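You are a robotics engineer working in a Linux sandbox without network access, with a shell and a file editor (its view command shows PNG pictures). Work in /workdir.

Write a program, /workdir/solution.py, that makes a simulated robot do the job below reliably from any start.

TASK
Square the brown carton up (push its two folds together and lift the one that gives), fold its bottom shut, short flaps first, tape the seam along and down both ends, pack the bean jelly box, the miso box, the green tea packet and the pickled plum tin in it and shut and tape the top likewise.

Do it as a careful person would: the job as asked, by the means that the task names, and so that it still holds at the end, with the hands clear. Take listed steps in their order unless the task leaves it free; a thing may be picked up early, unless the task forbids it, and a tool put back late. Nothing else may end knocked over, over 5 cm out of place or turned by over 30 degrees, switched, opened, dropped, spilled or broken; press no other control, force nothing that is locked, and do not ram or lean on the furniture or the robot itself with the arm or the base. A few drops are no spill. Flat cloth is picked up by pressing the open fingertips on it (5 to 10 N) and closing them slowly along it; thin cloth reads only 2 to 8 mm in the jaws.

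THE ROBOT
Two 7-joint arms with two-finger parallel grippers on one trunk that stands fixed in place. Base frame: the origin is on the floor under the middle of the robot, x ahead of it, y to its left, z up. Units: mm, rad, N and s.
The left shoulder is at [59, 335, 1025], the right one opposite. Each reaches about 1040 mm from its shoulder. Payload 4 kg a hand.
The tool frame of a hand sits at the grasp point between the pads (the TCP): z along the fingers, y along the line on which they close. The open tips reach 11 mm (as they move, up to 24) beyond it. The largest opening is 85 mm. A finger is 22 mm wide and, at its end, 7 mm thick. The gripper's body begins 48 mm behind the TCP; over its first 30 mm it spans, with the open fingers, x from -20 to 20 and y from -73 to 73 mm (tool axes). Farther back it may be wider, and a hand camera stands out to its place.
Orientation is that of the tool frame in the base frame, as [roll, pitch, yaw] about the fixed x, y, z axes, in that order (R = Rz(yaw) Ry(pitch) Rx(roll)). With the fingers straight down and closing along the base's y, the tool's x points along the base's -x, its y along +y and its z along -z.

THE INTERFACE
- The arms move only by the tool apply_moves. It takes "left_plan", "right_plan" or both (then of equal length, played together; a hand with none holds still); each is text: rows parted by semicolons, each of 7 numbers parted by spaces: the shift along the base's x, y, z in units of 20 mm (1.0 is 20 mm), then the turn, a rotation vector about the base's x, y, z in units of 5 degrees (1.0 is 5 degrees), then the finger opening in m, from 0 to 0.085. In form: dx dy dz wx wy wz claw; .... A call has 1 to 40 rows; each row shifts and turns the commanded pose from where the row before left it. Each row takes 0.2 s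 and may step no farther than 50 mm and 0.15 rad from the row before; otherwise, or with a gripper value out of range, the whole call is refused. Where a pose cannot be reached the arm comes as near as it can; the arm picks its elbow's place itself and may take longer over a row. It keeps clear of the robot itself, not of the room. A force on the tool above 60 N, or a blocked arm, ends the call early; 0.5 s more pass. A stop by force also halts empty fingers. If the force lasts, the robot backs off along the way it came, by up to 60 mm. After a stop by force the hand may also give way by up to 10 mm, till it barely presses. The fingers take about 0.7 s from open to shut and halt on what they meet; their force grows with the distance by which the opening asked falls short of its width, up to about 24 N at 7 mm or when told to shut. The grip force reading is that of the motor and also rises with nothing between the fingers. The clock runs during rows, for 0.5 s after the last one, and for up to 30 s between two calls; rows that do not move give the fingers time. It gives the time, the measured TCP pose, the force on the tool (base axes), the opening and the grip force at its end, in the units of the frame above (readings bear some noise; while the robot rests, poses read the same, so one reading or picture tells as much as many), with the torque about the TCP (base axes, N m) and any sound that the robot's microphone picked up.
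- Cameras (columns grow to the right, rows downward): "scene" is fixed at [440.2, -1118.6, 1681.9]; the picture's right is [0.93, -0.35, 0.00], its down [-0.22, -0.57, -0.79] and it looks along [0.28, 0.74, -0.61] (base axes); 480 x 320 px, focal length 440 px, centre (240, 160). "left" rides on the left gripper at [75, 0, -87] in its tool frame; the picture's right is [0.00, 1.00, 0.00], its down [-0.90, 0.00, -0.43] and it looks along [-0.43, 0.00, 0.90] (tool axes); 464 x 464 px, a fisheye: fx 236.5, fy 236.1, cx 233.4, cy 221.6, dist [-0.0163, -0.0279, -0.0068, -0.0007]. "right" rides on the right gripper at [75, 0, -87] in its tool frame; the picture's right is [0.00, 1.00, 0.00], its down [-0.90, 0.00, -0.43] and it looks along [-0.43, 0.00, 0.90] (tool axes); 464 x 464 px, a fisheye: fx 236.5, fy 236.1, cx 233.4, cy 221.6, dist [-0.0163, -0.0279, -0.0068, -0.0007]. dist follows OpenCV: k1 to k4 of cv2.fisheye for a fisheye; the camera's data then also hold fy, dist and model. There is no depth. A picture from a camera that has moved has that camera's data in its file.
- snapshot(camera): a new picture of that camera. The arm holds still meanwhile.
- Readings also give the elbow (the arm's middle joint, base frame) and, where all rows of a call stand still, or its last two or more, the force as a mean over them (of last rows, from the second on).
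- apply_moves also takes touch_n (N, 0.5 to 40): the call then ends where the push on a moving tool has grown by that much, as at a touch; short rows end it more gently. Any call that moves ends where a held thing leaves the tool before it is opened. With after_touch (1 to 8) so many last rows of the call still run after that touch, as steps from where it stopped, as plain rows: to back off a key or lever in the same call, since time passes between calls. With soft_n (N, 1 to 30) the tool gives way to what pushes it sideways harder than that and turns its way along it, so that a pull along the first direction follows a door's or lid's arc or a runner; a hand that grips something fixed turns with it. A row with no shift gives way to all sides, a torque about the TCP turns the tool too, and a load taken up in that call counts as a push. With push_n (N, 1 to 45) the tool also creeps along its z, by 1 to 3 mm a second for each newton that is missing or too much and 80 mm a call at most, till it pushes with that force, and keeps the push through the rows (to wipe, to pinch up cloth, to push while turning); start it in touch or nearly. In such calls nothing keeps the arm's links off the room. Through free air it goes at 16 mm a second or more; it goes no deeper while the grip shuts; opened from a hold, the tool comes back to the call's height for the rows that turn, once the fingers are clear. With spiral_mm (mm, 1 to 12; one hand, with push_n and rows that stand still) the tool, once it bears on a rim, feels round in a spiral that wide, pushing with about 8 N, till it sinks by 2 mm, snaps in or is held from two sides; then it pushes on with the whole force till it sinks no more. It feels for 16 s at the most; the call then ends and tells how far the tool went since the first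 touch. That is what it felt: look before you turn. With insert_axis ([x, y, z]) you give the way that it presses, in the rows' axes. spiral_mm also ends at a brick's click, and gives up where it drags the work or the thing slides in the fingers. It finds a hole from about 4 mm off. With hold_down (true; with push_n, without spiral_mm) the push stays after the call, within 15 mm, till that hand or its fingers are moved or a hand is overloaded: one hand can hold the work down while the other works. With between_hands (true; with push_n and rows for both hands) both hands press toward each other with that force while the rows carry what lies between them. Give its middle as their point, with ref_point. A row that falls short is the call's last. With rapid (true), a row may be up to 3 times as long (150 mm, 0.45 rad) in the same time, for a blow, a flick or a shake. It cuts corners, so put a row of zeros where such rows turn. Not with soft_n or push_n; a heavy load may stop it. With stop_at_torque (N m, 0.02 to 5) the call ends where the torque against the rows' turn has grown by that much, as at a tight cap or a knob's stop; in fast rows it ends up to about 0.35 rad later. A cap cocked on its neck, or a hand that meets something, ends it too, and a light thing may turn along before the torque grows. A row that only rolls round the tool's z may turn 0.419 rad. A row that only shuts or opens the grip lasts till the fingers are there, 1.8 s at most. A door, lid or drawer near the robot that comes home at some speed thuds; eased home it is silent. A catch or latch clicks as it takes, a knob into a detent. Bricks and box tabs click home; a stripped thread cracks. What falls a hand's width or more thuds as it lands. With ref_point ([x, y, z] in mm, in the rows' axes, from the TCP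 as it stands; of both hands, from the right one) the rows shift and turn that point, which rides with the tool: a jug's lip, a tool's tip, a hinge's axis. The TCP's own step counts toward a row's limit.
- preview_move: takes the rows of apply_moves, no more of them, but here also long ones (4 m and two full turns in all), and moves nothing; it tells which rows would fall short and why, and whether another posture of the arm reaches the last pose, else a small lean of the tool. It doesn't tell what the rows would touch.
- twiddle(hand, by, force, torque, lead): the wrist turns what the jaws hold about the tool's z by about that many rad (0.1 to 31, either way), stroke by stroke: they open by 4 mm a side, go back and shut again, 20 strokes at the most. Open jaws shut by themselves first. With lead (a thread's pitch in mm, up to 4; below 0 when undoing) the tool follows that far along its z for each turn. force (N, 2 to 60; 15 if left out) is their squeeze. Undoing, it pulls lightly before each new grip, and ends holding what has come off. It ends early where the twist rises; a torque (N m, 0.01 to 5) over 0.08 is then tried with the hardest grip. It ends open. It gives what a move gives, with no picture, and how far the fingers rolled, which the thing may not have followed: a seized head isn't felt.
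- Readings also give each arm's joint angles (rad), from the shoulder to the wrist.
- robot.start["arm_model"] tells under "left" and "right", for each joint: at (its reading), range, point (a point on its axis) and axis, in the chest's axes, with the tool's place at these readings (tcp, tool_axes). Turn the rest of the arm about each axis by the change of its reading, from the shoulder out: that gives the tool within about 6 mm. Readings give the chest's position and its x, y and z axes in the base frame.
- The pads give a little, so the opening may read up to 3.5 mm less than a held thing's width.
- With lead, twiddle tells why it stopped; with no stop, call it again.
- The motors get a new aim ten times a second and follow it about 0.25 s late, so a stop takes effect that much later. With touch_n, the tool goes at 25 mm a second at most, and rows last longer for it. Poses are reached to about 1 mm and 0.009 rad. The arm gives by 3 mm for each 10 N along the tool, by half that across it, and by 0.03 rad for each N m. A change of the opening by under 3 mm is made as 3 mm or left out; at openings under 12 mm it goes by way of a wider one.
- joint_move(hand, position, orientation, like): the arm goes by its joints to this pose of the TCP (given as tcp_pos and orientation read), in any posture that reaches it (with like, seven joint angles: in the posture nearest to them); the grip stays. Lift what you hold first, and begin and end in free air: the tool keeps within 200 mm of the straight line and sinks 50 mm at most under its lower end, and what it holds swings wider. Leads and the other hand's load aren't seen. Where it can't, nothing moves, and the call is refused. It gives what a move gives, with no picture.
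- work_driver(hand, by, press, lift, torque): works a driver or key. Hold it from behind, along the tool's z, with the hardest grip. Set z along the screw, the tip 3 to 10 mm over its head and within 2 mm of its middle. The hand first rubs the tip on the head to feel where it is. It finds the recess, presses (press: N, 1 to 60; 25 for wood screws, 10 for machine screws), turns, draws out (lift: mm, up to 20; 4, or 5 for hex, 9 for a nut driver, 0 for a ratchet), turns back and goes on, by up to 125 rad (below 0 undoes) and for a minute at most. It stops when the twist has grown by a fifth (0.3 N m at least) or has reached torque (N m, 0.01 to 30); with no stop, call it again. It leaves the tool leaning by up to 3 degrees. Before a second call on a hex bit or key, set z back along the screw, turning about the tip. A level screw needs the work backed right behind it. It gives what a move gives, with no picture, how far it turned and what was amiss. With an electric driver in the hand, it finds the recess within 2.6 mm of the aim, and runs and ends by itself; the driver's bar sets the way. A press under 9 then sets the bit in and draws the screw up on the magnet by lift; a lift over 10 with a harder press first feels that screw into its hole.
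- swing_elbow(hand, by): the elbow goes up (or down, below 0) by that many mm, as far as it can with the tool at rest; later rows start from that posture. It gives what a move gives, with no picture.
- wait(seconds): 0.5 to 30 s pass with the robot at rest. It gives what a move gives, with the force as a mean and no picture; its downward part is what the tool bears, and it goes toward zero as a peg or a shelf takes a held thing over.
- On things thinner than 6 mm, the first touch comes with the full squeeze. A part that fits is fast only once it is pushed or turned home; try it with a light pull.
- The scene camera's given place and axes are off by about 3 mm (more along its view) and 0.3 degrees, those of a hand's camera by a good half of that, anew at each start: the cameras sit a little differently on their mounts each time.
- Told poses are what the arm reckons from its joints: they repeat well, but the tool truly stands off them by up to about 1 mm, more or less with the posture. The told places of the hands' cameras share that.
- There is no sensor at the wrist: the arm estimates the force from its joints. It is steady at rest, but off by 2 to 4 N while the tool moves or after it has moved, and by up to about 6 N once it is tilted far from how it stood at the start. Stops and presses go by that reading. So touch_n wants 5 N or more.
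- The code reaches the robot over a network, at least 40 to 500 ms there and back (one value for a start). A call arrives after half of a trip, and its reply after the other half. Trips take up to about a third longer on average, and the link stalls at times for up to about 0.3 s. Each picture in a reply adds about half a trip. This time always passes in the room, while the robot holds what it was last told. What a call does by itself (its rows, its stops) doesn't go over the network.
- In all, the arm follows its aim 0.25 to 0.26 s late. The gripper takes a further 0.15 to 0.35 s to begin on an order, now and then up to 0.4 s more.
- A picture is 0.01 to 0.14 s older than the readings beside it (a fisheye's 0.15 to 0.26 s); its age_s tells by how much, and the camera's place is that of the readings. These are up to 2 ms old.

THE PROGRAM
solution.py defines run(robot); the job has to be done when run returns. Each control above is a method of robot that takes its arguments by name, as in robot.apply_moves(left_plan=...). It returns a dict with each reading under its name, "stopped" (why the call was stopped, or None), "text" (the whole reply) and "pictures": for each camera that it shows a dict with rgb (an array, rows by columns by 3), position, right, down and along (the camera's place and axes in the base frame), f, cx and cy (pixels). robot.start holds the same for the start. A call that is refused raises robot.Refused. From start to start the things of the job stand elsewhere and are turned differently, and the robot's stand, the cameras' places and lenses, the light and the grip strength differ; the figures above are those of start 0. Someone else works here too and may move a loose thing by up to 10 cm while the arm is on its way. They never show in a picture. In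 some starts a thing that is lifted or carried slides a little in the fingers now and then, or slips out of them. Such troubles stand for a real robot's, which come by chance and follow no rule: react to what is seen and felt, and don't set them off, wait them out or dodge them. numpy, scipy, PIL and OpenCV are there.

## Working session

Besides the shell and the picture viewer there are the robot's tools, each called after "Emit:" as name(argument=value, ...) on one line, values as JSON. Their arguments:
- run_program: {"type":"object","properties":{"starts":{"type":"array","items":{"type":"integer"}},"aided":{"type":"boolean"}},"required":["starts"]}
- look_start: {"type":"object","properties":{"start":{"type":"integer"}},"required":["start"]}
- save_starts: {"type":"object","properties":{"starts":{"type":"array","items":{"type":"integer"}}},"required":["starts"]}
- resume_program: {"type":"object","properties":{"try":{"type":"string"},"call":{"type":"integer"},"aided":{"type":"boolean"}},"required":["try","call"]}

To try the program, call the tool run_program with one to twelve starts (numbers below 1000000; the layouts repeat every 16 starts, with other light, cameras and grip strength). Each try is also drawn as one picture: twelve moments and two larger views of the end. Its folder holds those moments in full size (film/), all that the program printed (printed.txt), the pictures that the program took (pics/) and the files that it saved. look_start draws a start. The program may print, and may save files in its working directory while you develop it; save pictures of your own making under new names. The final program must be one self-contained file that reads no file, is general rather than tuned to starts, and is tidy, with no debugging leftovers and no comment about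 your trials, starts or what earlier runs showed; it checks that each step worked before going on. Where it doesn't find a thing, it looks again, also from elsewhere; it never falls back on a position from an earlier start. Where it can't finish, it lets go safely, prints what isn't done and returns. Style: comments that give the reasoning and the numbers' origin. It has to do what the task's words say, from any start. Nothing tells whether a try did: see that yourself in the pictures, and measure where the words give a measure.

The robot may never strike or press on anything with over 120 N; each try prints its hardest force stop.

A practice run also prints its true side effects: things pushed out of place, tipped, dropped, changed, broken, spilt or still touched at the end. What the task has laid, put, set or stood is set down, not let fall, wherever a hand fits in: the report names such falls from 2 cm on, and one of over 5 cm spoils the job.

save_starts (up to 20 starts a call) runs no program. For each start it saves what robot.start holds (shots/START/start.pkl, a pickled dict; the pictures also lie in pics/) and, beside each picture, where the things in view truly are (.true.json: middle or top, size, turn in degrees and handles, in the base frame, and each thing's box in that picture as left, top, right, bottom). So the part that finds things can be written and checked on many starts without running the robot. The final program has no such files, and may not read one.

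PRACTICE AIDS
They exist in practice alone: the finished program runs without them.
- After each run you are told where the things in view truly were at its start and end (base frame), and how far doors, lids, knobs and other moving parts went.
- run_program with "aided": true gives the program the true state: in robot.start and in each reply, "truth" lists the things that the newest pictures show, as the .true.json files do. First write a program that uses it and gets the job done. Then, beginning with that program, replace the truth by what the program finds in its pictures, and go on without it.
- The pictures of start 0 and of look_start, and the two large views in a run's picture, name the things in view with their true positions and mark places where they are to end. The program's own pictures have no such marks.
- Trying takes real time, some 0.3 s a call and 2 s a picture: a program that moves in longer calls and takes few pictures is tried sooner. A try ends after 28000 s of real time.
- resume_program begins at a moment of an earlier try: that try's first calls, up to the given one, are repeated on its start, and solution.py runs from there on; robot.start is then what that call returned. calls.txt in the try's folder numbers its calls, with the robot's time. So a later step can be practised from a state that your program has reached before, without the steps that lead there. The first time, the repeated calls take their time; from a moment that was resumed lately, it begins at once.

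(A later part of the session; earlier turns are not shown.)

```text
truly, parts that move: brown carton left bottom flap turns from 90 (shut) to 0 (open) degrees: 0 at the start, -1.1 to 117.1 on the way, 69.3 at the end; brown carton front bottom flap turns from 90 (shut) to 0 (open) degrees: 0 at the start, -0.2 to 1.3 on the way, -0.1 at the end; brown carton left wall turns from 90 (shut) to 0 (open) degrees: 2 at the start, 2 to 135 on the way, 87.2 at the end; brown carton back bottom flap turns from 90 (shut) to 0 (open) degrees: 0 at the start, 0 to 0 on the way, 0 at the end; brown carton back wall turns from 90 (shut) to 0 (open) degrees: 178 at the start, 45 to 178 on the way, 92.8 at the end; brown carton right bottom flap turns from 90 (shut) to 0 (open) degrees: -0 at the start, -0.2 to 36.2 on the way, 15.2 at the end; brown carton left top flap turns from 90 (shut) to 0 (open) degrees: 0 at the start, 0 to 0 on the way, -0 at the end; brown carton front top flap turns from 90 (shut) to 0 (open) degrees: 0 at the start, 0 to 1.3 on the way, 0.6 at the end

start 410: the program ran to its end; ended at 661 s after 195 calls; force stops 0; side effects: none; picture: runs/065_start410/film.png
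truly, at the start (base frame, mm): bean jelly box middle [436.0, 598.0, 758.0], turned -46.0 degrees; brown carton inside top [520.0, 316.0, 818.0], turned -28.0 degrees; miso box middle [352.0, 573.0, 764.0], turned -46.0 degrees; green tea packet middle [293.0, 516.0, 762.0], turned -46.0 degrees; pickled plum tin middle [388.0, 473.0, 765.0], turned -46.0 degrees; brown carton left top flap middle [549.0, 447.0, 748.0], turned to 0.0 degrees (shut 90.0, open 0.0); green tray middle [377.0, 541.0, 747.0], turned -46.0 degrees; brown carton front top flap middle [582.0, 434.0, 742.0], turned to 0.0 degrees (shut 90.0, open 0.0); brown carton left wall middle [509.0, 372.0, 748.0], turned to 2.0 degrees (shut 90.0, open 0.0); tea towel middle [504.0, 763.0, 757.0], its own corners [[440.0, 880.0, 741.0], [486.0, 794.0, 741.0], [492.0, 620.0, 741.0], [617.0, 796.0, 741.0]], 30% lying open; brown carton left bottom flap middle [470.0, 296.0, 748.0], turned to 0.0 degrees (shut 90.0, open 0.0); brown carton front bottom flap middle [499.0, 277.0, 742.0], turned to 0.0 degrees (shut 90.0, open 0.0); brown carton back top flap middle [715.0, 364.0, 751.0], turned to 0.0 degrees (shut 90.0, open 0.0); brown carton back bottom flap middle [632.0, 207.0, 751.0], turned to 0.0 degrees (shut 90.0, open 0.0); brown carton back wall middle [673.0, 285.0, 751.0], turned to 178.0 degrees (shut 90.0, open 0.0); brown carton right bottom flap middle [664.0, 194.0, 744.0], turned to -0.0 degrees (shut 90.0, open 0.0)
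truly, at the end (base frame, mm): brown carton middle [580.0, 141.0, 866.0], turned -35.0 degrees; bean jelly box middle [436.0, 598.0, 758.0], turned -46.0 degrees; brown carton inside top [624.0, 204.0, 911.0], turned -35.0 degrees; miso box middle [352.0, 573.0, 764.0], turned -46.0 degrees; green tea packet middle [293.0, 516.0, 762.0], turned -46.0 degrees; pickled plum tin middle [388.0, 473.0, 765.0], turned -46.0 degrees; brown carton left bottom flap middle [562.0, 249.0, 913.0], turned to 89.9 degrees (shut 90.0, open 0.0); brown carton back bottom flap middle [641.0, 239.0, 917.0], turned to 90.0 degrees (shut 90.0, open 0.0); brown carton front bottom flap middle [602.0, 172.0, 917.0], turned to 90.2 degrees (shut 90.0, open 0.0); brown carton left wall middle [530.0, 270.0, 866.0], turned to 92.4 degrees (shut 90.0, open 0.0); brown carton right bottom flap middle [681.0, 162.0, 913.0], turned to 89.9 degrees (shut 90.0, open 0.0); brown carton back wall middle [663.0, 271.0, 866.0], turned to 87.6 degrees (shut 90.0, open 0.0); brown carton right wall middle [713.0, 142.0, 866.0], turned to 92.4 degrees (shut 90.0, open 0.0); brown carton left top flap middle [530.0, 270.0, 782.0], turned to -0.0 degrees (shut 90.0, open 0.0); brown carton front top flap middle [581.0, 142.0, 778.0], turned to 1.5 degrees (shut 90.0, open 0.0); brown carton back top flap middle [663.0, 270.0, 778.0], turned to 0.4 degrees (shut 90.0, open 0.0)
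truly, parts that move: brown carton left top flap turns from 90 (shut) to 0 (open) degrees: 0 at the start, 0 to 0 on the way, -0 at the end; brown carton front top flap turns from 90 (shut) to 0 (open) degrees: 0 at the start, 0 to 3.2 on the way, 1.5 at the end; brown carton left wall turns from 90 (shut) to 0 (open) degrees: 2 at the start, 2 to 135 on the way, 92.4 at the end; brown carton left bottom flap turns from 90 (shut) to 0 (open) degrees: 0 at the start, 0 to 116.8 on the way, 89.9 at the end; brown carton front bottom flap turns from 90 (shut) to 0 (open) degrees: 0 at the start, -0.7 to 90.5 on the way, 90.2 at the end; brown carton back top flap turns from 90 (shut) to 0 (open) degrees: 0 at the start, -1.4 to 2.6 on the way, 0.4 at the end; brown carton back bottom flap turns from 90 (shut) to 0 (open) degrees: 0 at the start, -1 to 90.3 on the way, 90 at the end; brown carton back wall turns from 90 (shut) to 0 (open) degrees: 178 at the start, 45 to 178 on the way, 87.6 at the end

start 411: the program ran to its end; ended at 420 s after 94 calls; force stops 0; side effects: none; picture: runs/065_start411/film.png
truly, at the start (base frame, mm): brown carton middle [640.0, 409.0, 742.0], turned -53.0 degrees; bean jelly box middle [482.0, 620.0, 758.0], turned -47.0 degrees; brown carton inside top [604.0, 382.0, 818.0], turned -53.0 degrees; miso box middle [397.0, 596.0, 764.0], turned -47.0 degrees; green tea packet middle [337.0, 540.0, 762.0], turned -47.0 degrees; pickled plum tin middle [431.0, 496.0, 765.0], turned -47.0 degrees; green tray middle [422.0, 564.0, 747.0], turned -47.0 degrees; brown carton left wall middle [619.0, 437.0, 748.0], turned to 2.0 degrees (shut 90.0, open 0.0); brown carton left bottom flap middle [551.0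, 386.0, 748.0], turned to 0.0 degrees (shut 90.0, open 0.0); brown carton left top flap middle [687.0, 488.0, 748.0], turned to 0.0 degrees (shut 90.0, open 0.0); brown carton front bottom flap middle [569.0, 355.0, 742.0], turned to 0.0 degrees (shut 90.0, open 0.0); brown carton front top flap middle [711.0, 462.0, 742.0], turned to 0.0 degrees (shut 90.0, open 0.0); tea towel middle [539.0, 798.0, 757.0], its own corners [[476.0, 915.0, 741.0], [522.0, 830.0, 741.0], [527.0, 655.0, 741.0], [652.0, 831.0, 741.0]], 30% lying open; brown carton back wall middle [730.0, 289.0, 751.0], turned to 178.0 degrees (shut 90.0, open 0.0); brown carton back bottom flap middle [659.0, 235.0, 751.0], turned to 0.0 degrees (shut 90.0, open 0.0); brown carton back top flap middle [801.0, 342.0, 751.0], turned to 0.0 degrees (shut 90.0, open 0.0)
truly, at the end (base frame, mm): brown carton middle [613.0, 189.0, 866.0], turned -30.0 degrees; bean jelly box middle [482.0, 620.0, 758.0], turned -47.0 degrees; brown carton inside top [651.0, 256.0, 911.0], turned -30.0 degrees; miso box middle [397.0, 596.0, 764.0], turned -47.0 degrees; green tea packet middle [337.0, 540.0, 762.0], turned -47.0 degrees; pickled plum tin middle [431.0, 496.0, 765.0], turned -47.0 degrees; brown carton left bottom flap middle [587.0, 291.0, 927.0], turned to 68.7 degrees (shut 90.0, open 0.0); brown carton front bottom flap middle [613.0, 189.0, 955.0], turned to -0.0 degrees (shut 90.0, open 0.0); brown carton back bottom flap middle [695.0, 319.0, 955.0], turned to 0.0 degrees (shut 90.0, open 0.0); brown carton left wall middle [557.0, 310.0, 866.0], turned to 87.4 degrees (shut 90.0, open 0.0); brown carton right bottom flap middle [722.0, 217.0, 930.0], turned to 64.1 degrees (shut 90.0, open 0.0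); brown carton back wall middle [695.0, 319.0, 866.0], turned to 92.6 degrees (shut 90.0, open 0.0); brown carton left top flap middle [557.0, 310.0, 782.0], turned to 0.1 degrees (shut 90.0, open 0.0); brown carton right wall middle [751.0, 199.0, 866.0], turned to 87.4 degrees (shut 90.0, open 0.0); brown carton front top flap middle [613.0, 190.0, 778.0], turned to 0.8 degrees (shut 90.0, open 0.0); brown carton back top flap middle [695.0, 319.0, 778.0], turned to 0.9 degrees (shut 90.0, open 0.0)
truly, parts that move: brown carton left wall turns from 90 (shut) to 0 (open) degrees: 2 at the start, 2 to 135 on the way, 87.4 at the end; brown carton left bottom flap turns from 90 (shut) to 0 (open) degrees: 0 at the start, 0 to 115.5 on the way, 68.7 at the end; brown carton left top flap turns from 90 (shut) to 0 (open) degrees: 0 at the start, 0 to 0.1 on the way, 0.1 at the end; brown carton front bottom flap turns from 90 (shut) to 0 (open) degrees: 0 at the start, -0.2 to 0.6 on the way, -0 at the end; brown carton front top flap turns from 90 (shut) to 0 (open) degrees: 0 at the start, 0 to 1.3 on the way, 0.8 at the end; brown carton back wall turns from 90 (shut) to 0 (open) degrees: 178 at the start, 45 to 178 on the way, 92.6 at the end; brown carton back bottom flap turns from 90 (shut) to 0 (open) degrees: 0 at the start, 0 to 0 on the way, 0 at the end; brown carton back top flap turns from 90 (shut) to 0 (open) degrees: 0 at the start, 0 to 1.1 on the way, 0.9 at the end

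start 413: the program ran to its end; ended at 1763 s after 300 calls; force stops 0; side effects: none; picture: runs/065_start413/film.png
truly, at the start (base frame, mm): brown carton middle [626.0, 336.0, 742.0], turned -45.0 degrees; bean jelly box middle [489.0, 560.0, 758.0], turned -45.0 degrees; brown carton inside top [594.0, 304.0, 818.0], turned -45.0 degrees; miso box middle [406.0, 533.0, 764.0], turned -45.0 degrees; green tea packet middle [348.0, 475.0, 762.0], turned -45.0 degrees; pickled plum tin middle [443.0, 434.0, 765.0], turned -45.0 degrees; green tray middle [431.0, 502.0, 747.0], turned -45.0 degrees; tea towel middle [539.0, 727.0, 757.0], its own corners [[476.0, 845.0, 741.0], [522.0, 759.0, 741.0], [527.0, 585.0, 741.0], [652.0, 761.0, 741.0]], 30% lying open; brown carton left wall middle [601.0, 361.0, 748.0], turned to 2.0 degrees (shut 90.0, open 0.0); brown carton left bottom flap middle [541.0, 301.0, 748.0], turned to 0.0 degrees (shut 90.0, open 0.0); brown carton left top flap middle [661.0, 421.0, 748.0], turned to 0.0 degrees (shut 90.0, open 0.0); brown carton front bottom flap middle [563.0, 273.0, 742.0], turned to 0.0 degrees (shut 90.0, open 0.0); brown carton front top flap middle [689.0, 399.0, 742.0], turned to 0.0 degrees (shut 90.0, open 0.0)
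truly, at the end (base frame, mm): brown carton middle [571.0, 220.0, 742.0], turned -41.0 degrees; bean jelly box middle [489.0, 560.0, 758.0], turned -45.0 degrees; brown carton inside top [542.0, 187.0, 818.0], turned -41.0 degrees; miso box middle [406.0, 533.0, 764.0], turned -45.0 degrees; green tea packet middle [348.0, 475.0, 762.0], turned -45.0 degrees; pickled plum tin middle [443.0, 434.0, 765.0], turned -45.0 degrees; brown carton left wall middle [545.0, 243.0, 748.0], turned to 2.0 degrees (shut 90.0, open 0.0); brown carton back wall middle [684.0, 121.0, 751.0], turned to 178.0 degrees (shut 90.0, open 0.0); brown carton right bottom flap middle [654.0, 34.0, 744.0], turned to -0.0 degrees (shut 90.0, open 0.0); brown carton left top flap middle [601.0, 307.0, 748.0], turned to 0.0 degrees (shut 90.0, open 0.0); brown carton left bottom flap middle [489.0, 180.0, 748.0], turned to 0.0 degrees (shut 90.0, open 0.0); brown carton back bottom flap middle [625.0, 54.0, 751.0], turned to 0.0 degrees (shut 90.0, open 0.0); brown carton back top flap middle [743.0, 187.0, 751.0], turned to 0.5 degrees (shut 90.0, open 0.0); brown carton front top flap middle [630.0, 287.0, 742.0], turned to 0.0 degrees (shut 90.0, open 0.0); brown carton front bottom flap middle [513.0, 154.0, 742.0], turned to 0.0 degrees (shut 90.0, open 0.0); red tape gun middle [922.0, 88.0, 769.0], turned 45.0 degrees
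truly, parts that move: brown carton left wall turns from 90 (shut) to 0 (open) degrees: 2 at the start, 2 to 2.4 on the way, 2 at the end; brown carton left bottom flap turns from 90 (shut) to 0 (open) degrees: 0 at the start, 0 to 0 on the way, 0 at the end; brown carton left top flap turns from 90 (shut) to 0 (open) degrees: 0 at the start, 0 to 0 on the way, 0 at the end; brown carton front bottom flap turns from 90 (shut) to 0 (open) degrees: 0 at the start, 0 to 0 on the way, 0 at the end; brown carton front top flap turns from 90 (shut) to 0 (open) degrees: 0 at the start, 0 to 0 on the way, 0 at the end; brown carton right bottom flap turns from 90 (shut) to 0 (open) degrees: -0 at the start, -0 to -0 on the way, -0 at the end; brown carton back bottom flap turns from 90 (shut) to 0 (open) degrees: 0 at the start, 0 to 0 on the way, 0 at the end; brown carton back wall turns from 90 (shut) to 0 (open) degrees: 178 at the start, 177.6 to 178 on the way, 178 at the end

start 401: the program ran to its end; ended at 1148 s after 434 calls; force stops 0; side effects: none; picture: runs/065_start401/film.png
truly, at the start (base frame, mm): brown carton middle [666.0, -105.0, 742.0], turned -104.0 degrees; bean jelly box middle [635.0, 127.0, 758.0], turned 168.0 degrees; brown carton inside top [623.0, -94.0, 818.0], turned -104.0 degrees; miso box middle [691.0, 195.0, 764.0], turned 168.0 degrees; green tea packet middle [708.0, 275.0, 762.0], turned 168.0 degrees; pickled plum tin middle [606.0, 258.0, 765.0], turned 168.0 degrees; brown carton back bottom flap middle [545.0, -230.0, 751.0], turned to 0.0 degrees (shut 90.0, open 0.0); brown carton front bottom flap middle [580.0, -84.0, 742.0], turned to 0.0 degrees (shut 90.0, open 0.0); brown carton left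 bottom flap middle [592.0, -51.0, 748.0], turned to 0.0 degrees (shut 90.0, open 0.0); brown carton right bottom flap middle [540.0, -265.0, 744.0], turned to -0.0 degrees (shut 90.0, open 0.0); brown carton back wall middle [631.0, -251.0, 751.0], turned to 178.0 degrees (shut 90.0, open 0.0); green tray middle [653.0, 207.0, 747.0], turned 168.0 degrees; brown carton left wall middle [675.0, -71.0, 748.0], turned to 2.0 degrees (shut 90.0, open 0.0); brown carton right wall middle [623.0, -285.0, 744.0], turned to 2.0 degrees (shut 90.0, open 0.0); brown carton back top flap middle [718.0, -271.0, 751.0], turned to 0.0 degrees (shut 90.0, open 0.0); brown carton front top flap middle [753.0, -126.0, 742.0], turned to 0.0 degrees (shut 90.0, open 0.0)
truly, at the end (base frame, mm): brown carton middle [565.0, -133.0, 792.0], turned 142.0 degrees; brown carton front top flap middle [588.0, -102.0, 843.0], turned to 90.2 degrees (shut 90.0, open 0.0); brown carton left top flap middle [667.0, -117.0, 839.0], turned to 90.0 degrees (shut 90.0, open 0.0); brown carton back top flap middle [631.0, -38.0, 843.0], turned to 90.3 degrees (shut 90.0, open 0.0); brown carton right top flap middle [553.0, -24.0, 839.0], turned to 90.0 degrees (shut 90.0, open 0.0); brown carton left wall middle [698.0, -139.0, 792.0], turned to 87.7 degrees (shut 90.0, open 0.0); brown carton back wall middle [655.0, -8.0, 792.0], turned to 92.3 degrees (shut 90.0, open 0.0); brown carton right wall middle [522.0, -1.0, 792.0], turned to 87.7 degrees (shut 90.0, open 0.0); green tray middle [653.0, 207.0, 747.0], turned 168.0 degrees; red tape gun middle [689.0, -480.0, 769.0], turned 11.0 degrees
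truly, parts that move: brown carton back bottom flap turns from 90 (shut) to 0 (open) degrees: 0 at the start, 0 to 90.5 on the way, 90 at the end; brown carton front bottom flap turns from 90 (shut) to 0 (open) degrees: 0 at the start, 0 to 90.3 on the way, 90 at the end; brown carton left bottom flap turns from 90 (shut) to 0 (open) degrees: 0 at the start, 0 to 116.1 on the way, 89.7 at the end; brown carton right bottom flap turns from 90 (shut) to 0 (open) degrees: -0 at the start, -0 to 116.2 on the way, 89.7 at the end; brown carton back wall turns from 90 (shut) to 0 (open) degrees: 178 at the start, 45 to 178 on the way, 92.3 at the end; brown carton left wall turns from 90 (shut) to 0 (open) degrees: 2 at the start, 2 to 135 on the way, 87.7 at the end; brown carton right wall turns from 90 (shut) to 0 (open) degrees: 2 at the start, 2 to 135 on the way, 87.7 at the end; brown carton back top flap turns from 90 (shut) to 0 (open) degrees: 0 at the start, -1.5 to 90.3 on the way, 90.3 at the end

start 402: the program ran to its end; ended at 1508 s after 477 calls; force stops 0; side effects: none; picture: runs/065_start402/film.png
truly, at the start (base frame, mm): brown carton middle [657.0, -136.0, 742.0], turned -104.0 degrees; bean jelly box middle [627.0, 266.0, 758.0], turned 3.0 degrees; brown carton inside top [614.0, -125.0, 818.0], turned -104.0 degrees; miso box middle [591.0, 186.0, 764.0], turned 3.0 degrees; green tea packet middle [595.0, 104.0, 762.0], turned 3.0 degrees; pickled plum tin middle [689.0, 147.0, 765.0], turned 3.0 degrees; brown carton back bottom flap middle [535.0, -260.0, 751.0], turned to 0.0 degrees (shut 90.0, open 0.0); brown carton front bottom flap middle [571.0, -114.0, 742.0], turned to 0.0 degrees (shut 90.0,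 open 0.0); brown carton left bottom flap middle [583.0, -81.0, 748.0], turned to 0.0 degrees (shut 90.0, open 0.0); brown carton back wall middle [622.0, -281.0, 751.0], turned to 178.0 degrees (shut 90.0, open 0.0); green tray middle [631.0, 184.0, 747.0], turned 3.0 degrees; brown carton left wall middle [666.0, -101.0, 748.0], turned to 2.0 degrees (shut 90.0, open 0.0); brown carton right wall middle [613.0, -315.0, 744.0], turned to 2.0 degrees (shut 90.0, open 0.0); brown carton back top flap middle [708.0, -302.0, 751.0], turned to 0.0 degrees (shut 90.0, open 0.0); brown carton front top flap middle [744.0, -157.0, 742.0], turned to 0.0 degrees (shut 90.0, open 0.0); brown carton left top flap middle [748.0, -122.0, 748.0], turned to 0.0 degrees (shut 90.0, open 0.0)
truly, at the end (base frame, mm): brown carton middle [565.0, -181.0, 792.0], turned 136.0 degrees; red tape gun middle [692.0, -490.0, 769.0], turned 1.0 degrees; brown carton right top flap middle [564.0, -74.0, 839.0], turned to 90.0 degrees (shut 90.0, open 0.0); brown carton right wall middle [536.0, -48.0, 792.0], turned to 89.0 degrees (shut 90.0, open 0.0); brown carton back top flap middle [643.0, -96.0, 843.0], turned to 90.3 degrees (shut 90.0, open 0.0); green tray middle [631.0, 184.0, 747.0], turned 3.0 degrees; brown carton left wall middle [698.0, -202.0, 792.0], turned to 89.0 degrees (shut 90.0, open 0.0); brown carton back wall middle [669.0, -68.0, 792.0], turned to 91.0 degrees (shut 90.0, open 0.0); brown carton left top flap middle [670.0, -176.0, 839.0], turned to 90.0 degrees (shut 90.0, open 0.0); brown carton front top flap middle [591.0, -154.0, 843.0], turned to 90.2 degrees (shut 90.0, open 0.0); yellow t-shirt middle [885.0, -708.0, 772.0], its own corners (two of the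 hem, then the upper outer ends) [[879.0, -629.0, 741.0], [888.0, -702.0, 741.0], [786.0, -757.0, 741.0], [961.0, -654.0, 741.0]], the middle of its top edge [861.0, -792.0, 745.0], 20% lying open
truly, parts that move: brown carton back bottom flap turns from 90 (shut) to 0 (open) degrees: 0 at the start, 0 to 90.4 on the way, 90 at the end; brown carton front bottom flap turns from 90 (shut) to 0 (open) degrees: 0 at the start, 0 to 90.3 on the way, 90 at the end; brown carton left bottom flap turns from 90 (shut) to 0 (open) degrees: 0 at the start, -0.4 to 117.1 on the way, 89.7 at the end; brown carton back wall turns from 90 (shut) to 0 (open) degrees: 178 at the start, 45 to 178 on the way, 91 at the end; brown carton left wall turns from 90 (shut) to 0 (open) degrees: 2 at the start, 2 to 135 on the way, 89 at the end; brown carton right wall turns from 90 (shut) to 0 (open) degrees: 2 at the start, 2 to 135 on the way, 89 at the end; brown carton back top flap turns from 90 (shut) to 0 (open) degrees: 0 at the start, -1.1 to 90.3 on the way, 90.3 at the end; brown carton front top flap turns from 90 (shut) to 0 (open) degrees: 0 at the start, -0.2 to 90.3 on the way, 90.2 at the end

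start 405: the program ran to its end; ended at 1385 s after 422 calls; force stops 0; side effects: none; picture: runs/065_start405/film.png
truly, at the start (base frame, mm): bean jelly box middle [723.0, 153.0, 758.0], turned -91.0 degrees; brown carton inside top [642.0, -87.0, 818.0], turned -82.0 degrees; miso box middle [646.0, 194.0, 764.0], turned -91.0 degrees; green tea packet middle [564.0, 195.0, 762.0], turned -91.0 degrees; pickled plum tin middle [601.0, 98.0, 765.0], turned -91.0 degrees; green tray middle [641.0, 154.0, 747.0], turned -91.0 degrees; brown carton front bottom flap middle [598.0, -93.0, 742.0], turned to 0.0 degrees (shut 90.0, open 0.0); brown carton left bottom flap middle [597.0, -57.0, 748.0], turned to 0.0 degrees (shut 90.0, open 0.0); brown carton back bottom flap middle [619.0, -241.0, 751.0], turned to 0.0 degrees (shut 90.0, open 0.0); brown carton left wall middle [681.0, -46.0, 748.0], turned to 2.0 degrees (shut 90.0, open 0.0); brown carton back wall middle [707.0, -229.0, 751.0], turned to 178.0 degrees (shut 90.0, open 0.0)
truly, at the end (base frame, mm): brown carton middle [557.0, -180.0, 792.0], turned 134.0 degrees; red tape gun middle [716.0, -478.0, 769.0], turned -14.0 degrees; brown carton right top flap middle [561.0, -72.0, 839.0], turned to 89.9 degrees (shut 90.0, open 0.0); brown carton right wall middle [534.0, -45.0, 792.0], turned to 88.7 degrees (shut 90.0, open 0.0); brown carton back top flap middle [638.0, -97.0, 843.0], turned to 90.2 degrees (shut 90.0, open 0.0); green tray middle [641.0, 154.0, 747.0], turned -91.0 degrees; brown carton front top flap middle [585.0, -153.0, 843.0], turned to 90.2 degrees (shut 90.0, open 0.0); brown carton left wall middle [689.0, -206.0, 792.0], turned to 88.7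 degrees (shut 90.0, open 0.0); brown carton back wall middle [666.0, -71.0, 792.0], turned to 91.3 degrees (shut 90.0, open 0.0); brown carton left top flap middle [662.0, -179.0, 839.0], turned to 89.9 degrees (shut 90.0, open 0.0); yellow t-shirt middle [885.0, -708.0, 772.0], its own corners (two of the hem, then the upper outer ends) [[879.0, -629.0, 741.0], [888.0, -702.0, 741.0], [786.0, -757.0, 741.0], [961.0, -654.0, 741.0]], the middle of its top edge [861.0, -792.0, 745.0], 20% lying open
truly, parts that move: brown carton front bottom flap turns from 90 (shut) to 0 (open) degrees: 0 at the start, 0 to 90.3 on the way, 90 at the end; brown carton left bottom flap turns from 90 (shut) to 0 (open) degrees: 0 at the start, -0.1 to 114.1 on the way, 89.7 at the end; brown carton back bottom flap turns from 90 (shut) to 0 (open) degrees: 0 at the start, 0 to 90.5 on the way, 90 at the end; brown carton left wall turns from 90 (shut) to 0 (open) degrees: 2 at the start, 2 to 135 on the way, 88.7 at the end; brown carton back wall turns from 90 (shut) to 0 (open) degrees: 178 at the start, 45 to 178 on the way, 91.3 at the end; brown carton left top flap turns from 90 (shut) to 0 (open) degrees: 0 at the start, 0 to 101.4 on the way, 89.9 at the end; brown carton back top flap turns from 90 (shut) to 0 (open) degrees: 0 at the start, -1.1 to 90.5 on the way, 90.2 at the end; brown carton right bottom flap turns from 90 (shut) to 0 (open) degrees: -0 at the start, -0.4 to 117.6 on the way, 89.7 at the end

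start 406: the program ran to its end; ended at 1268 s after 448 calls; force stops 0; side effects: none; picture: runs/065_start406/film.png
truly, at the start (base frame, mm): bean jelly box middle [728.0, 142.0, 758.0], turned -92.0 degrees; brown carton inside top [625.0, -87.0, 818.0], turned -100.0 degrees; miso box middle [651.0, 184.0, 764.0], turned -92.0 degrees; green tea packet middle [569.0, 187.0, 762.0], turned -92.0 degrees; pickled plum tin middle [604.0, 90.0, 765.0], turned -92.0 degrees; brown carton back bottom flap middle [555.0, -227.0, 751.0], turned to 0.0 degrees (shut 90.0, open 0.0); green tray middle [646.0, 144.0, 747.0], turned -92.0 degrees; brown carton back wall middle [642.0, -243.0, 751.0], turned to 178.0 degrees (shut 90.0, open 0.0); brown carton right wall middle [636.0, -277.0, 744.0], turned to 2.0 degrees (shut 90.0, open 0.0); brown carton front bottom flap middle [581.0, -79.0, 742.0], turned to 0.0 degrees (shut 90.0, open 0.0); brown carton left bottom flap middle [592.0, -46.0, 748.0], turned to 0.0 degrees (shut 90.0, open 0.0); brown carton back top flap middle [730.0, -258.0, 751.0], turned to 0.0 degrees (shut 90.0, open 0.0); brown carton left wall middle [675.0, -61.0, 748.0], turned to 2.0 degrees (shut 90.0, open 0.0); red tape gun middle [688.0, -453.0, 769.0], turned -4.0 degrees; brown carton front top flap middle [756.0, -111.0, 742.0], turned to 0.0 degrees (shut 90.0, open 0.0); brown carton left top flap middle [759.0, -76.0, 748.0], turned to 0.0 degrees (shut 90.0, open 0.0)
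truly, at the end (base frame, mm): brown carton middle [576.0, -204.0, 792.0], turned 141.0 degrees; red tape gun middle [686.0, -450.0, 769.0], turned -5.0 degrees; brown carton right top flap middle [566.0, -97.0, 839.0], turned to 89.7 degrees (shut 90.0, open 0.0); brown carton left top flap middle [681.0, -190.0, 839.0], turned to 89.7 degrees (shut 90.0, open 0.0); brown carton left wall middle [711.0, -214.0, 792.0], turned to 89.5 degrees (shut 90.0, open 0.0); brown carton right wall middle [537.0, -73.0, 792.0], turned to 89.5 degrees (shut 90.0, open 0.0); brown carton front top flap middle [600.0, -174.0, 843.0], turned to 90.0 degrees (shut 90.0, open 0.0); brown carton back top flap middle [648.0, -113.0, 843.0], turned to 90.0 degrees (shut 90.0, open 0.0); green tray middle [646.0, 144.0, 747.0], turned -92.0 degrees; brown carton back wall middle [672.0, -84.0, 792.0], turned to 90.5 degrees (shut 90.0, open 0.0); yellow t-shirt middle [885.0, -708.0, 772.0], its own corners (two of the hem, then the upper outer ends) [[879.0, -629.0, 741.0], [888.0, -702.0, 741.0], [786.0, -757.0, 741.0], [961.0, -654.0, 741.0]], the middle of its top edge [861.0, -792.0, 745.0], 20% lying open
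truly, parts that move: brown carton back bottom flap turns from 90 (shut) to 0 (open) degrees: 0 at the start, 0 to 90.5 on the way, 90 at the end; brown carton back wall turns from 90 (shut) to 0 (open) degrees: 178 at the start, 45 to 178 on the way, 90.5 at the end; brown carton right wall turns from 90 (shut) to 0 (open) degrees: 2 at the start, 2 to 135 on the way, 89.5 at the end; brown carton front bottom flap turns from 90 (shut) to 0 (open) degrees: 0 at the start, 0 to 90.4 on the way, 90 at the end; brown carton left bottom flap turns from 90 (shut) to 0 (open) degrees: 0 at the start, -0.1 to 117 on the way, 89.7 at the end; brown carton back top flap turns from 90 (shut) to 0 (open) degrees: 0 at the start, -0.4 to 90.5 on the way, 90 at the end; brown carton left wall turns from 90 (shut) to 0 (open) degrees: 2 at the start, 2 to 135 on the way, 89.5 at the end; brown carton front top flap turns from 90 (shut) to 0 (open) degrees: 0 at the start, -0.5 to 90.3 on the way, 90 at the end

start 407: the program ran to its end; ended at 1481 s after 480 calls; force stops 0; side effects: none; picture: runs/065_start407/film.png
truly, at the start (base frame, mm): bean jelly box middle [564.0, 171.0, 758.0], turned 100.0 degrees; brown carton inside top [635.0, -105.0, 818.0], turned -90.0 degrees; miso box middle [648.0, 145.0, 764.0], turned 100.0 degrees; green tea packet middle [729.0, 158.0, 762.0], turned 100.0 degrees; pickled plum tin middle [675.0, 247.0, 765.0], turned 100.0 degrees; brown carton back bottom flap middle [591.0, -255.0, 751.0], turned to 0.0 degrees (shut 90.0, open 0.0); brown carton front bottom flap middle [591.0, -105.0, 742.0], turned to 0.0 degrees (shut 90.0, open 0.0); brown carton left bottom flap middle [595.0, -70.0, 748.0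], turned to 0.0 degrees (shut 90.0, open 0.0); brown carton back wall middle [680.0, -255.0, 751.0], turned to 178.0 degrees (shut 90.0, open 0.0); brown carton left wall middle [680.0, -70.0, 748.0], turned to 2.0 degrees (shut 90.0, open 0.0); green tray middle [645.0, 185.0, 747.0], turned 100.0 degrees; brown carton back top flap middle [769.0, -255.0, 751.0], turned to 0.0 degrees (shut 90.0, open 0.0); brown carton front top flap middle [769.0, -105.0, 742.0], turned to 0.0 degrees (shut 90.0, open 0.0); brown carton left top flap middle [765.0, -70.0, 748.0], turned to 0.0 degrees (shut 90.0, open 0.0)
truly, at the end (base frame, mm): brown carton middle [573.0, -163.0, 792.0], turned 141.0 degrees; brown carton front top flap middle [597.0, -133.0, 843.0], turned to 90.2 degrees (shut 90.0, open 0.0); brown carton right top flap middle [562.0, -53.0, 839.0], turned to 90.0 degrees (shut 90.0, open 0.0); brown carton back top flap middle [640.0, -69.0, 843.0], turned to 90.3 degrees (shut 90.0, open 0.0); brown carton left top flap middle [675.0, -148.0, 839.0], turned to 90.0 degrees (shut 90.0, open 0.0); brown carton right wall middle [532.0, -31.0, 792.0], turned to 87.4 degrees (shut 90.0, open 0.0); brown carton back wall middle [664.0, -39.0, 792.0], turned to 92.6 degrees (shut 90.0, open 0.0); brown carton left wall middle [706.0, -171.0, 792.0], turned to 87.4 degrees (shut 90.0, open 0.0); green tray middle [645.0, 185.0, 747.0], turned 100.0 degrees
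truly, parts that move: brown carton back bottom flap turns from 90 (shut) to 0 (open) degrees: 0 at the start, 0 to 90.5 on the way, 90 at the end; brown carton front bottom flap turns from 90 (shut) to 0 (open) degrees: 0 at the start, 0 to 90.3 on the way, 90 at the end; brown carton left bottom flap turns from 90 (shut) to 0 (open) degrees: 0 at the start, -0.3 to 116.8 on the way, 89.7 at the end; brown carton back wall turns from 90 (shut) to 0 (open) degrees: 178 at the start, 45 to 178 on the way, 92.6 at the end; brown carton left wall turns from 90 (shut) to 0 (open) degrees: 2 at the start, 2 to 135 on the way, 87.4 at the end; brown carton back top flap turns from 90 (shut) to 0 (open) degrees: 0 at the start, -0.8 to 90.4 on the way, 90.3 at the end; brown carton front top flap turns from 90 (shut) to 0 (open) degrees: 0 at the start, -0.3 to 90.3 on the way, 90.2 at the end; brown carton left top flap turns from 90 (shut) to 0 (open) degrees: 0 at the start, 0 to 101.7 on the way, 90 at the end

start 415: the program ran to its end; ended at 702 s after 239 calls; force stops 0; side effects: none; picture: runs/065_start415/film.png
truly, at the start (base frame, mm): bean jelly box middle [735.0, 138.0, 758.0], turned -90.0 degrees; brown carton inside top [667.0, -130.0, 818.0], turned -96.0 degrees; miso box middle [657.0, 179.0, 764.0], turned -90.0 degrees; green tea packet middle [575.0, 179.0, 762.0], turned -90.0 degrees; pickled plum tin middle [613.0, 83.0, 765.0], turned -90.0 degrees; green tray middle [653.0, 139.0, 747.0], turned -90.0 degrees; brown carton back bottom flap middle [608.0, -275.0, 751.0], turned to 0.0 degrees (shut 90.0, open 0.0); brown carton front bottom flap middle [623.0, -125.0, 742.0], turned to 0.0 degrees (shut 90.0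, open 0.0); brown carton left bottom flap middle [630.0, -91.0, 748.0], turned to 0.0 degrees (shut 90.0, open 0.0); brown carton back wall middle [696.0, -283.0, 751.0], turned to 178.0 degrees (shut 90.0, open 0.0); brown carton left wall middle [714.0, -99.0, 748.0], turned to 2.0 degrees (shut 90.0, open 0.0); brown carton back top flap middle [785.0, -292.0, 751.0], turned to 0.0 degrees (shut 90.0, open 0.0)
truly, at the end (base frame, mm): brown carton middle [552.0, -206.0, 792.0], turned 130.0 degrees; bean jelly box middle [735.0, 138.0, 758.0], turned -90.0 degrees; miso box middle [657.0, 179.0, 764.0], turned -90.0 degrees; green tea packet middle [575.0, 179.0, 762.0], turned -90.0 degrees; pickled plum tin middle [613.0, 83.0, 765.0], turned -90.0 degrees; brown carton back top flap middle [665.0, -102.0, 881.0], turned to 0.6 degrees (shut 90.0, open 0.0); brown carton back wall middle [665.0, -102.0, 792.0], turned to 92.4 degrees (shut 90.0, open 0.0); brown carton right top flap middle [536.0, -69.0, 877.0], turned to 0.6 degrees (shut 90.0, open 0.0); brown carton back bottom flap middle [636.0, -127.0, 742.0], turned to 90.1 degrees (shut 90.0, open 0.0); brown carton front top flap middle [552.0, -206.0, 881.0], turned to 0.0 degrees (shut 90.0, open 0.0); brown carton left top flap middle [681.0, -239.0, 877.0], turned to 0.0 degrees (shut 90.0, open 0.0); brown carton right wall middle [536.0, -69.0, 792.0], turned to 87.6 degrees (shut 90.0, open 0.0); brown carton right bottom flap middle [562.0, -97.0, 746.0], turned to 89.8 degrees (shut 90.0, open 0.0); brown carton left wall middle [681.0, -239.0, 792.0], turned to 87.6 degrees (shut 90.0, open 0.0); green tray middle [653.0, 139.0, 747.0], turned -90.0 degrees; brown carton left bottom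 flap middle [655.0, -211.0, 746.0], turned to 89.8 degrees (shut 90.0, open 0.0)
truly, parts that move: brown carton back bottom flap turns from 90 (shut) to 0 (open) degrees: 0 at the start, -0.6 to 90.5 on the way, 90.1 at the end; brown carton front bottom flap turns from 90 (shut) to 0 (open) degrees: 0 at the start, -0.4 to 90.3 on the way, 90.1 at the end; brown carton left bottom flap turns from 90 (shut) to 0 (open) degrees: 0 at the start, 0 to 116.9 on the way, 89.8 at the end; brown carton back wall turns from 90 (shut) to 0 (open) degrees: 178 at the start, 45 to 178 on the way, 92.4 at the end; brown carton left wall turns from 90 (shut) to 0 (open) degrees: 2 at the start, 2 to 135 on the way, 87.6 at the end; brown carton back top flap turns from 90 (shut) to 0 (open) degrees: 0 at the start, -1 to 3.5 on the way, 0.6 at the end; brown carton right bottom flap turns from 90 (shut) to 0 (open) degrees: -0 at the start, -0 to 117.7 on the way, 89.8 at the end; brown carton left top flap turns from 90 (shut) to 0 (open) degrees: 0 at the start, 0 to 0 on the way, 0 at the end
```

```bash
cd /workdir; head -18 tmp/cpu.txt | cut -c1-120 | sed -n '1,6p'; for s in 403 408 412 410 411 413 415 401 402 405 406 407; do echo "--- $s"; grep -E "FAILED|CRASH|SLIPPED" runs/065_start$s/log.txt | cut -c1-170 | head -5; done
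```

```text
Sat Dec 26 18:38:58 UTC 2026
%CPU     TIME   RSS USER     COMMAND
--- 403
FAILED 2 square the carton call 95 Trouble("the carton's fold did not give") 
FAILED 2 square the carton call 164 Trouble("the carton's fold did not give") 
FAILED 2 square the carton call 227 Trouble("the carton's fold did not give") 
FAILED 2 square the carton call 256 Stopped('a move was stopped: stopped in row 30 (left hand): the arm was blocked (hand on something outside); the commanded pose is now
--- 408
FAILED 6 fold its last flap call 157 Trouble('a long flap jammed') 
FAILED 6 fold its last flap call 164 Trouble('a long flap jammed') 
FAILED 6 fold its last flap call 171 Trouble('a long flap jammed') 
FAILED 6 fold its last flap call 180 Trouble('a long flap jammed') 
--- 412
FAILED 5 fold the bottom's short flaps and a long one call 126 NoWay('no way to fold a long flap') 
FAILED 5 fold the bottom's short flaps and a long one call 139 NoWay('no way to move the carton') 
FAILED 5 fold the bottom's short flaps and a long one call 140 NoWay('no way to move the carton') 
FAILED 5 fold the bottom's short flaps and a long one call 140 NoWay('no way to move the carton') 
--- 410
FAILED 7 tape the bottom call 165 Trouble("the tape did not stick to the carton's end") 
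   SLIPPED at call 179 joint_move stopped (right hand): the held thing left the tool; the commanded pose is now the measured one {'left': (array([575.3, 247.2, 939.8]), 6
FAILED 7 tape the bottom call 179 Slipped('it slipped out of the fingers') 
FAILED 7 tape the bottom call 194 NoWay('no way to take the tape gun') 
--- 411
FAILED 5 fold the bottom's short flaps and a long one call 92 NoWay('no way to fold a long flap') 
FAILED 5 fold the bottom's short flaps and a long one call 94 NoWay('no way to fold a long flap') 
FAILED 5 fold the bottom's short flaps and a long one call 94 NoWay('no way to fold a long flap') 
FAILED 5 fold the bottom's short flaps and a long one call 94 NoWay('no way to fold a long flap') 
--- 413
FAILED 2 square the carton call 73 Trouble("the carton's fold did not give") 
FAILED 2 square the carton call 142 Trouble("the carton's fold did not give") 
FAILED 2 square the carton call 207 Trouble("the carton's fold did not give") 
FAILED 2 square the carton call 300 Trouble("the carton's fold did not give") 
--- 415
FAILED 8 put the tape gun back and check the seam call 184 Trouble('the tape does not hold the flaps') 
FAILED 8 put the tape gun back and check the seam call 189 Trouble('the tape does not hold the flaps') 
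FAILED 11 pack the bean jelly box call 229 NoWay('no way to pack the bean jelly box') 
FAILED 11 pack the bean jelly box call 232 NoWay('no way to pack the bean jelly box') 
FAILED 11 pack the bean jelly box call 235 NoWay('no way to pack the bean jelly box') 
--- 401
   SLIPPED at call 241 apply_moves stopped in row 4 (left hand): the held thing left the tool; the commanded pose is now the measured one {'left': (array([697.5, 192.4, 8
FAILED 12 pack the miso box call 241 Slipped('it slipped out of the fingers') 
   SLIPPED at call 361 joint_move stopped (right hand): the held thing left the tool; the commanded pose is now the measured one {'left': (array([556.7, -15.4, 866.2]), 6
FAILED 17 tape the top call 361 Slipped('it slipped out of the fingers') 
FAILED 18 put the tape gun back and check the seam call 419 Trouble('the tape does not hold the flaps') 
--- 402
--- 405
--- 406
FAILED 17 tape the top call 421 Trouble("the tape did not stick to the carton's end") 
FAILED 17 tape the top call 430 NoWay('no way to tape the seam') 
FAILED 17 tape the top call 430 NoWay('no way to tape the seam') 
FAILED 17 tape the top call 430 NoWay('no way to tape the seam') 
--- 407
FAILED 18 put the tape gun back and check the seam call 476 Trouble('the tape does not hold the flaps') 
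```

```bash
cd /workdir && sed -n 7,18p tmp/cpu.txt | cut -c1-60 | tr '\n' ';'; echo; for s in 403 413; do echo "--- $s"; grep -E "squeeze|crack|plan square" runs/065_start$s/log.txt | cut -c1-125 | sed 's/plan square the carton//; s/[0-9.>-]*>[0-9.>-]*//g' | head -15; done; for s in 408 412 410 411 415 401 402 405 406 407; do grep -E " (squeeze|crack) " runs/065_start$s/log.txt | cut -c13-100 | sed "s/^/$s /" ; done
```

```text
--- 403
  =1.00 1.00 8s ['l az99 ln46', 'r az-127 ln41']
   36   136 squeeze   L e[3 1 4] F[1 4 6] g0 R e[-3 -3  0] F[-3 -6  0] g37 
  =0.91  18s ['l az98 ln44', 'r az-125 ln41']
   47   176 squeeze   L e[11  9  0] F[ 5 12  2] g0 R e[-5 -8  1] F[ -8 -13  -1] g38 
   48   184 crack     L e[14 12 -2] F[ 7 15  2] g0 R e[-5 -8  3] F[-10 -13   2] g39 
  =1.00 1.00 10s ['l az99 ln48', 'r az-127 ln41']
  =1.00 1.00 15s ['l az94 ln49', 'r az-126 ln41']
   64   240 squeeze   L e[11  9 -1] F[ 5 10  2] g0 R e[-6 -8  1] F[ -8 -12  -1] g38 
   65   248 crack     L e[15 12 -2] F[ 9 12  1] g0 R e[-6 -7  3] F[ -9 -12   2] g39 
  =1.00 1.00 14s ['l az90 ln50', 'r az-125 ln41']
   77   291 squeeze   L e[ 0 -1  6] F[0 0 4] g0 R e[-1 -3  1] F[-3 -5  2] g37 
  =1.00 1.00 13s ['l az98 ln48', 'r az-129 ln41']
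  =1.00 1.00 10s ['l az93 ln48', 'r az-124 ln41']
   92   343 squeeze   L e[11  9  0] F[ 4 10  2] g0 R e[-5 -8  1] F[ -9 -11   0] g39 
   93   351 crack     L e[14 12 -2] F[ 8 13  2] g0 R e[-5 -8  3] F[ -8 -12   2] g39 
--- 413
  =0.46    208s 
      why: 0.46 r raise17 [  7 -21   7] s20 ; 0.52 r reach raise18 ; 0.88 l crack13 [-7  3 19] s14
   16    77 squeeze   L e[-5  7  0] F[-10  10   3] g0 R e[  9 -13   1] F[11 -9  2] g37 
   17    85 crack     L e[-6  9 -2] F[-10  12  -2] g0 R e[ 11 -14   6] F[ 11 -11   6] g37 
  =0.46    163s 
   29   161 squeeze   L e[-5  7  0] F[-11   9   1] g0 R e[ 10 -13   1] F[11 -9  4] g37 
   30   169 crack     L e[-7  9 -2] F[-12  11  -2] g0 R e[ 12 -13   5] F[13 -9  5] g37 
  =0.46    89s [
   42   244 squeeze   L e[-1  1  0] F[-2  2  0] g0 R e[0 0 1] F[ 2 -2  5] g36 
  =0.46    111s 
  =0.46    80s [
   57   345 squeeze   L e[-5  7  1] F[-10  10   1] g0 R e[ 10 -12   1] F[11 -9  2] g37 
   58   353 crack     L e[-6  6 -1] F[-9 10  0] g0 R e[ 13 -14   7] F[ 14 -10   8] g37 
  =0.46    162s 
   70   432 squeeze   L e[-5  7  0] F[-11   9   3] g0 R e[ 11 -12   3] F[11 -9  4] g37 
408 squeeze   L e[ 1 -2  5] F[1 0 3] g0 R e[-1 -2  0] F[-3 -2  2] g37 
408 squeeze   L e[11  8  0] F[10  7  3] g0 R e[-4 -8  1] F[ -9 -10   2] g39 
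408 crack     L e[ 5  5 -2] F[ 4  4 -1] g0 R e[-1 -1  1] F[-4 -5  2] g38 
412 squeeze   L e[12  9  0] F[8 9 2] g0 R e[-6 -8  2] F[ -9 -11   0] g39 
412 crack     L e[ 6  5 -2] F[ 4  4 -1] g0 R e[-2 -3  0] F[-4 -4  2] g38 
410 squeeze   L e[-6  3  0] F[-14   5   2] g0 R e[ 14 -11   3] F[14 -6  0] g38 
410 crack     L e[-3  1 -1] F[-6  3 -1] g0 R e[ 6 -3  3] F[ 6 -3  3] g36 
411 squeeze   L e[-5  9  1] F[-12  12   4] g0 R e[  9 -12   2] F[  6 -10   0] g38 
411 crack     L e[-6 11 -1] F[-13  14   1] g0 R e[ 11 -13   5] F[  8 -11  -1] g38 
411 squeeze   L e[-5  9  1] F[-8  9  3] g0 R e[  9 -12   0] F[  6 -10   0] g38 
411 crack     L e[-3  4 -1] F[-3  4 -2] g0 R e[ 4 -5  1] F[ 3 -6 -2] g37 
415 squeeze   L e[ 4 12  0] F[ 0 12  0] g0 R e[  0 -12   0] F[ -3 -13   0] g38 
415 crack     L e[ 1  5 -2] F[ 1  8 -1] g0 R e[ 1 -4  2] F[-1 -6  2] g37 
401 squeeze   L e[ 4 13  0] F[ 1 16  2] g0 R e[ -1 -11  -1] F[ -2 -12   0] g38 
401 crack     L e[ 2  5 -2] F[ 2  8 -2] g0 R e[ 0 -4  1] F[ 0 -5  3] g37 
402 squeeze   L e[ 6 12  0] F[ 4 14  0] g0 R e[-2 -9  0] F[ -4 -14   1] g38 
402 crack     L e[ 7 14 -2] F[ 5 16 -1] g0 R e[ -2 -12   1] F[ -5 -16   5] g39 
402 squeeze   L e[ 4 12  0] F[ 2 15  3] g0 R e[ -2 -11   1] F[ -3 -12   1] g39 
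402 crack     L e[ 2  5 -2] F[ 2  8 -2] g0 R e[-1 -4  1] F[ 0 -6  1] g37 
405 squeeze   L e[ 3 11  0] F[ 0 14  4] g0 R e[  0 -11   0] F[  0 -13   0] g38 
405 crack     L e[ 1  3 -2] F[1 6 0] g0 R e[ 0 -3  2] F[-2 -7  2] g37 
406 squeeze   L e[ 5 12  0] F[ 4 12  3] g0 R e[ -1 -10  -1] F[ -4 -13   0] g40 
406 crack     L e[ 2  5 -2] F[ 4  7 -1] g0 R e[ 0 -4  1] F[-3 -5  1] g37 
407 squeeze   L e[ 3 12  0] F[-2 12  3] g0 R e[  0 -11  -1] F[ -1 -12  -1] g39 
407 crack     L e[ 4 15 -2] F[-1 17  0] g0 R e[  0 -11   3] F[  1 -13   3] g40 
407 squeeze   L e[ 4 11  0] F[-2 12  3] g0 R e[ -1 -11   0] F[ -1 -13   2] g38 
407 crack     L e[ 1  4 -2] F[1 5 1] g0 R e[ 0 -4  0] F[ 1 -2 -1] g37 
407 squeeze   L e[-1 11  0] F[-6 15  4] g0 R e[  3 -13   2] F[  4 -14   1] g39 
407 crack     L e[-2  3 -1] F[-3  4 -1] g0 R e[ 2 -2  2] F[ 3 -2  1] g38 
```

```bash
cd /workdir && f(){ awk -v a="$2" -v b="$3" '/^==/{k=$2} k>=a && k<=b' runs/065_start$1/log.txt | sed -E 's/[0-9.>-]*>[0-9.>-]*//g' | cut -c1-${4:-150}; }; echo 408; f 408 5 6 | tail -n +12 | head -26; echo 412; f 412 4 5 170 | grep -vE " (near|leave|start) " | head -34
```

```text
408
  145   589 press     L e[-2 -2 10] F[-3 -4  8] g0 
  146   591 withdraw  R e[-1  0  0] F[1 0 1] g85 
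  147   598 turn      L e[-2 -2  7] F[-4 -2  6] g0 
== 6 fold its last flap  call 147  t=598
 plan fold a long flap =1.00 1.00 3s ['r az-142 ln38']
   see_carton carton call 152 moved 20mm 2deg err [-2 -3  0] 1deg skew 89.6/89.8 0.66/113/22.3
 plan fold a long flap =1.00 1.00 4s ['r az-147 ln30']
  157   623 fold      R e[ 1 -1 19] F[-3 -1  7] g0 stopped in row 25 (right hand): the force on the tool changed by as much as was asked
FAILED 6 fold its last flap call 157 Trouble('a long flap jammed') 
PRINT As I went to fold its last flap: a long flap jammed.
  158   624           R e[ 25  76 -87] F[-2  0  8] g0 stopped in row 2 (right hand): the force on the tool changed by as much as was asked
== 6 fold its last flap  call 159  t=630 AGAIN
 plan fold a long flap =1.00 1.00 2s ['r az-125 ln22']
   !!see_carton carton call 162 moved 4mm 2deg err [-2 -3  0] 1deg skew 90.8/90.9 flaps [[0, 0, 0, 0], [0, 94, 90, 94]]/[[1, 0, 2, 0], [36, 90, 90, 90
  164   643 fold      R e[ 1 -2 20] F[-2 -2  7] g0 stopped in row 26 (right hand): the force on the tool changed by as much as was asked
FAILED 6 fold its last flap call 164 Trouble('a long flap jammed') 
PRINT As I went to fold its last flap: a long flap jammed.
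  165   644           R e[ 29  85 -86] F[-2 -3  7] g0 stopped in row 2 (right hand): the force on the tool changed by as much as was asked
== 6 fold its last flap  call 166  t=650 AGAIN
 plan fold a long flap =1.00 1.00 1s ['r az-136 ln26']
   !!see_carton carton call 169 moved 5mm 2deg err [-1 -3  0] 1deg skew 91.3/91.3 flaps [[0, 0, 0, 0], [0, 94, 90, 94]]/[[0, 0, 3, 0], [38, 90, 90, 90
  171   662 fold      R e[ 2  1 19] F[-3 -1  7] g0 stopped in row 26 (right hand): the force on the tool changed by as much as was asked
FAILED 6 fold its last flap call 171 Trouble('a long flap jammed') 
PRINT As I went to fold its last flap: a long flap jammed.
== 6 fold its last flap  call 172  t=670 AGAIN
 plan fold a long flap =1.00 1.00 1s ['r az-157 ln43']
412
== 4 put it in place  call 63  t=239
 plan move the carton =1.00 1.00 3s ['r az179 ln2']
   75   274 drag+set  R e[0 0 1] F[ 1 -2  1] g4 
 plan move the carton =1.00 -11.17  11s ['l az67 ln54', 'r az67 ln0']
   89   311 drag+set  L e[1 0 1] F[ 2 -1  0] g4 R e[0 0 0] F[0 1 1] g4 
== 5 fold the bottom's short flaps and a long one  call 93  t=315
 plan fold a short flap =1.00 1.00 5s ['r az-66 ln9']
  101   346 fold      R e[0 0 1] F[-1  1  4] g0 
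   see_flaps carton call 105 moved 1mm 1deg err [1 0 0] 0deg skew 88.6/89.6 0.64/160/64.5
 plan fold a short flap =1.00 1.00 4s ['r az-117 ln13']
  112   386 fold      R e[0 0 1] F[-3  0  6] g0 
   !!see_flaps carton call 116 moved 0mm 0deg err [-105   50    0] 1deg skew 88.6/92.8 flaps [[0, 0, 0, 0], [0, 70, 0, 68]]/[[1, 0, 1, 0], [0, 69, 0, 19]] 0.61/224/78.8
 plan fold a long flap =0.88  47s ['r az-110 ln8', 'l az125 ln59']
   !!see_carton carton call 126 moved 114mm 1deg err [-1  1  0] 1deg skew 94.2/92.8 flaps [[0, 0, 0, 0], [0, 70, 0, 68]]/[[1, 0, 1, 0], [0, 69, 0, 19]] 0.45/107/55.8
 PLAN FAIL fold a long flap ['-12.13', '-10.34']
      why: -5.07 l ease fold16[ 1.   1.8  0.8 -0.8  3.  -0.8 -1.9] ; -1.27 l reach fold13 ; -0.97 l turn29 [ -7  40 -45] s19
      why: -4.91 l ease fold15[ 1.3  1.8 -0.3 -0.7  0.4  0.9 -2.8] ; -1.04 l reach fold12 ; 0.75 r catch3 [ 7 46  7] s22
FAILED 5 fold the bottom's short flaps and a long one call 126 NoWay('no way to fold a long flap') 
PRINT As I went to fold the bottom's short flaps and a long one: no way to fold a long flap.
== 5 fold the bottom's short flaps and a long one  call 126  t=439 AGAIN
 plan move the carton =1.00 1.00 1s ['r az158 ln1']
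   !!see_carton carton call 132 moved 6mm 0deg err [ 1 -1  0] 0deg skew 93.0/92.8 flaps [[0, 0, 0, 0], [0, 70, 0, 68]]/[[0, 0, 1, 0], [0, 69, 0, 15]] 0.59/181/79.2
  135   473 drag+set  R e[1 0 0] F[-2  1  1] g4 
   !!see_carton carton call 139 moved 1mm 0deg err [ 1 -1  0] 0deg skew 92.5/92.7 flaps [[0, 0, 0, 0], [0, 70, 0, 68]]/[[0, 0, 1, 0], [0, 69, 0, 15]] 0.64/211/68.4
 PLAN FAIL move the carton ['', 'reach', 'reach', 'reach']
      why: -0.30 l reach leave14 ; -0.29 apart drag4 link7-link0 ; 0.74 l start0 link3 s7
      why: left reach 0 ; right reach 439
      why: left reach 0 ; right reach 396
      why: left reach 0 ; right reach 444 drag5 243 b[ 7 16  7] s19
FAILED 5 fold the bottom's short flaps and a long one call 139 NoWay('no way to move the carton') 
PRINT As I went to fold the bottom's short flaps and a long one: no way to move the carton.
== 5 fold the bottom's short flaps and a long one  call 140  t=503 AGAIN
 PLAN FAIL move the carton ['', 'reach', 'reach', 'reach']
      why: -0.56 apart drag4 link7-link0 ; -0.30 l reach leave14 ; 0.73 l ease leave14[ 1.5  1.2 -0.3  0.1  1.2  1.4  2. ]
```

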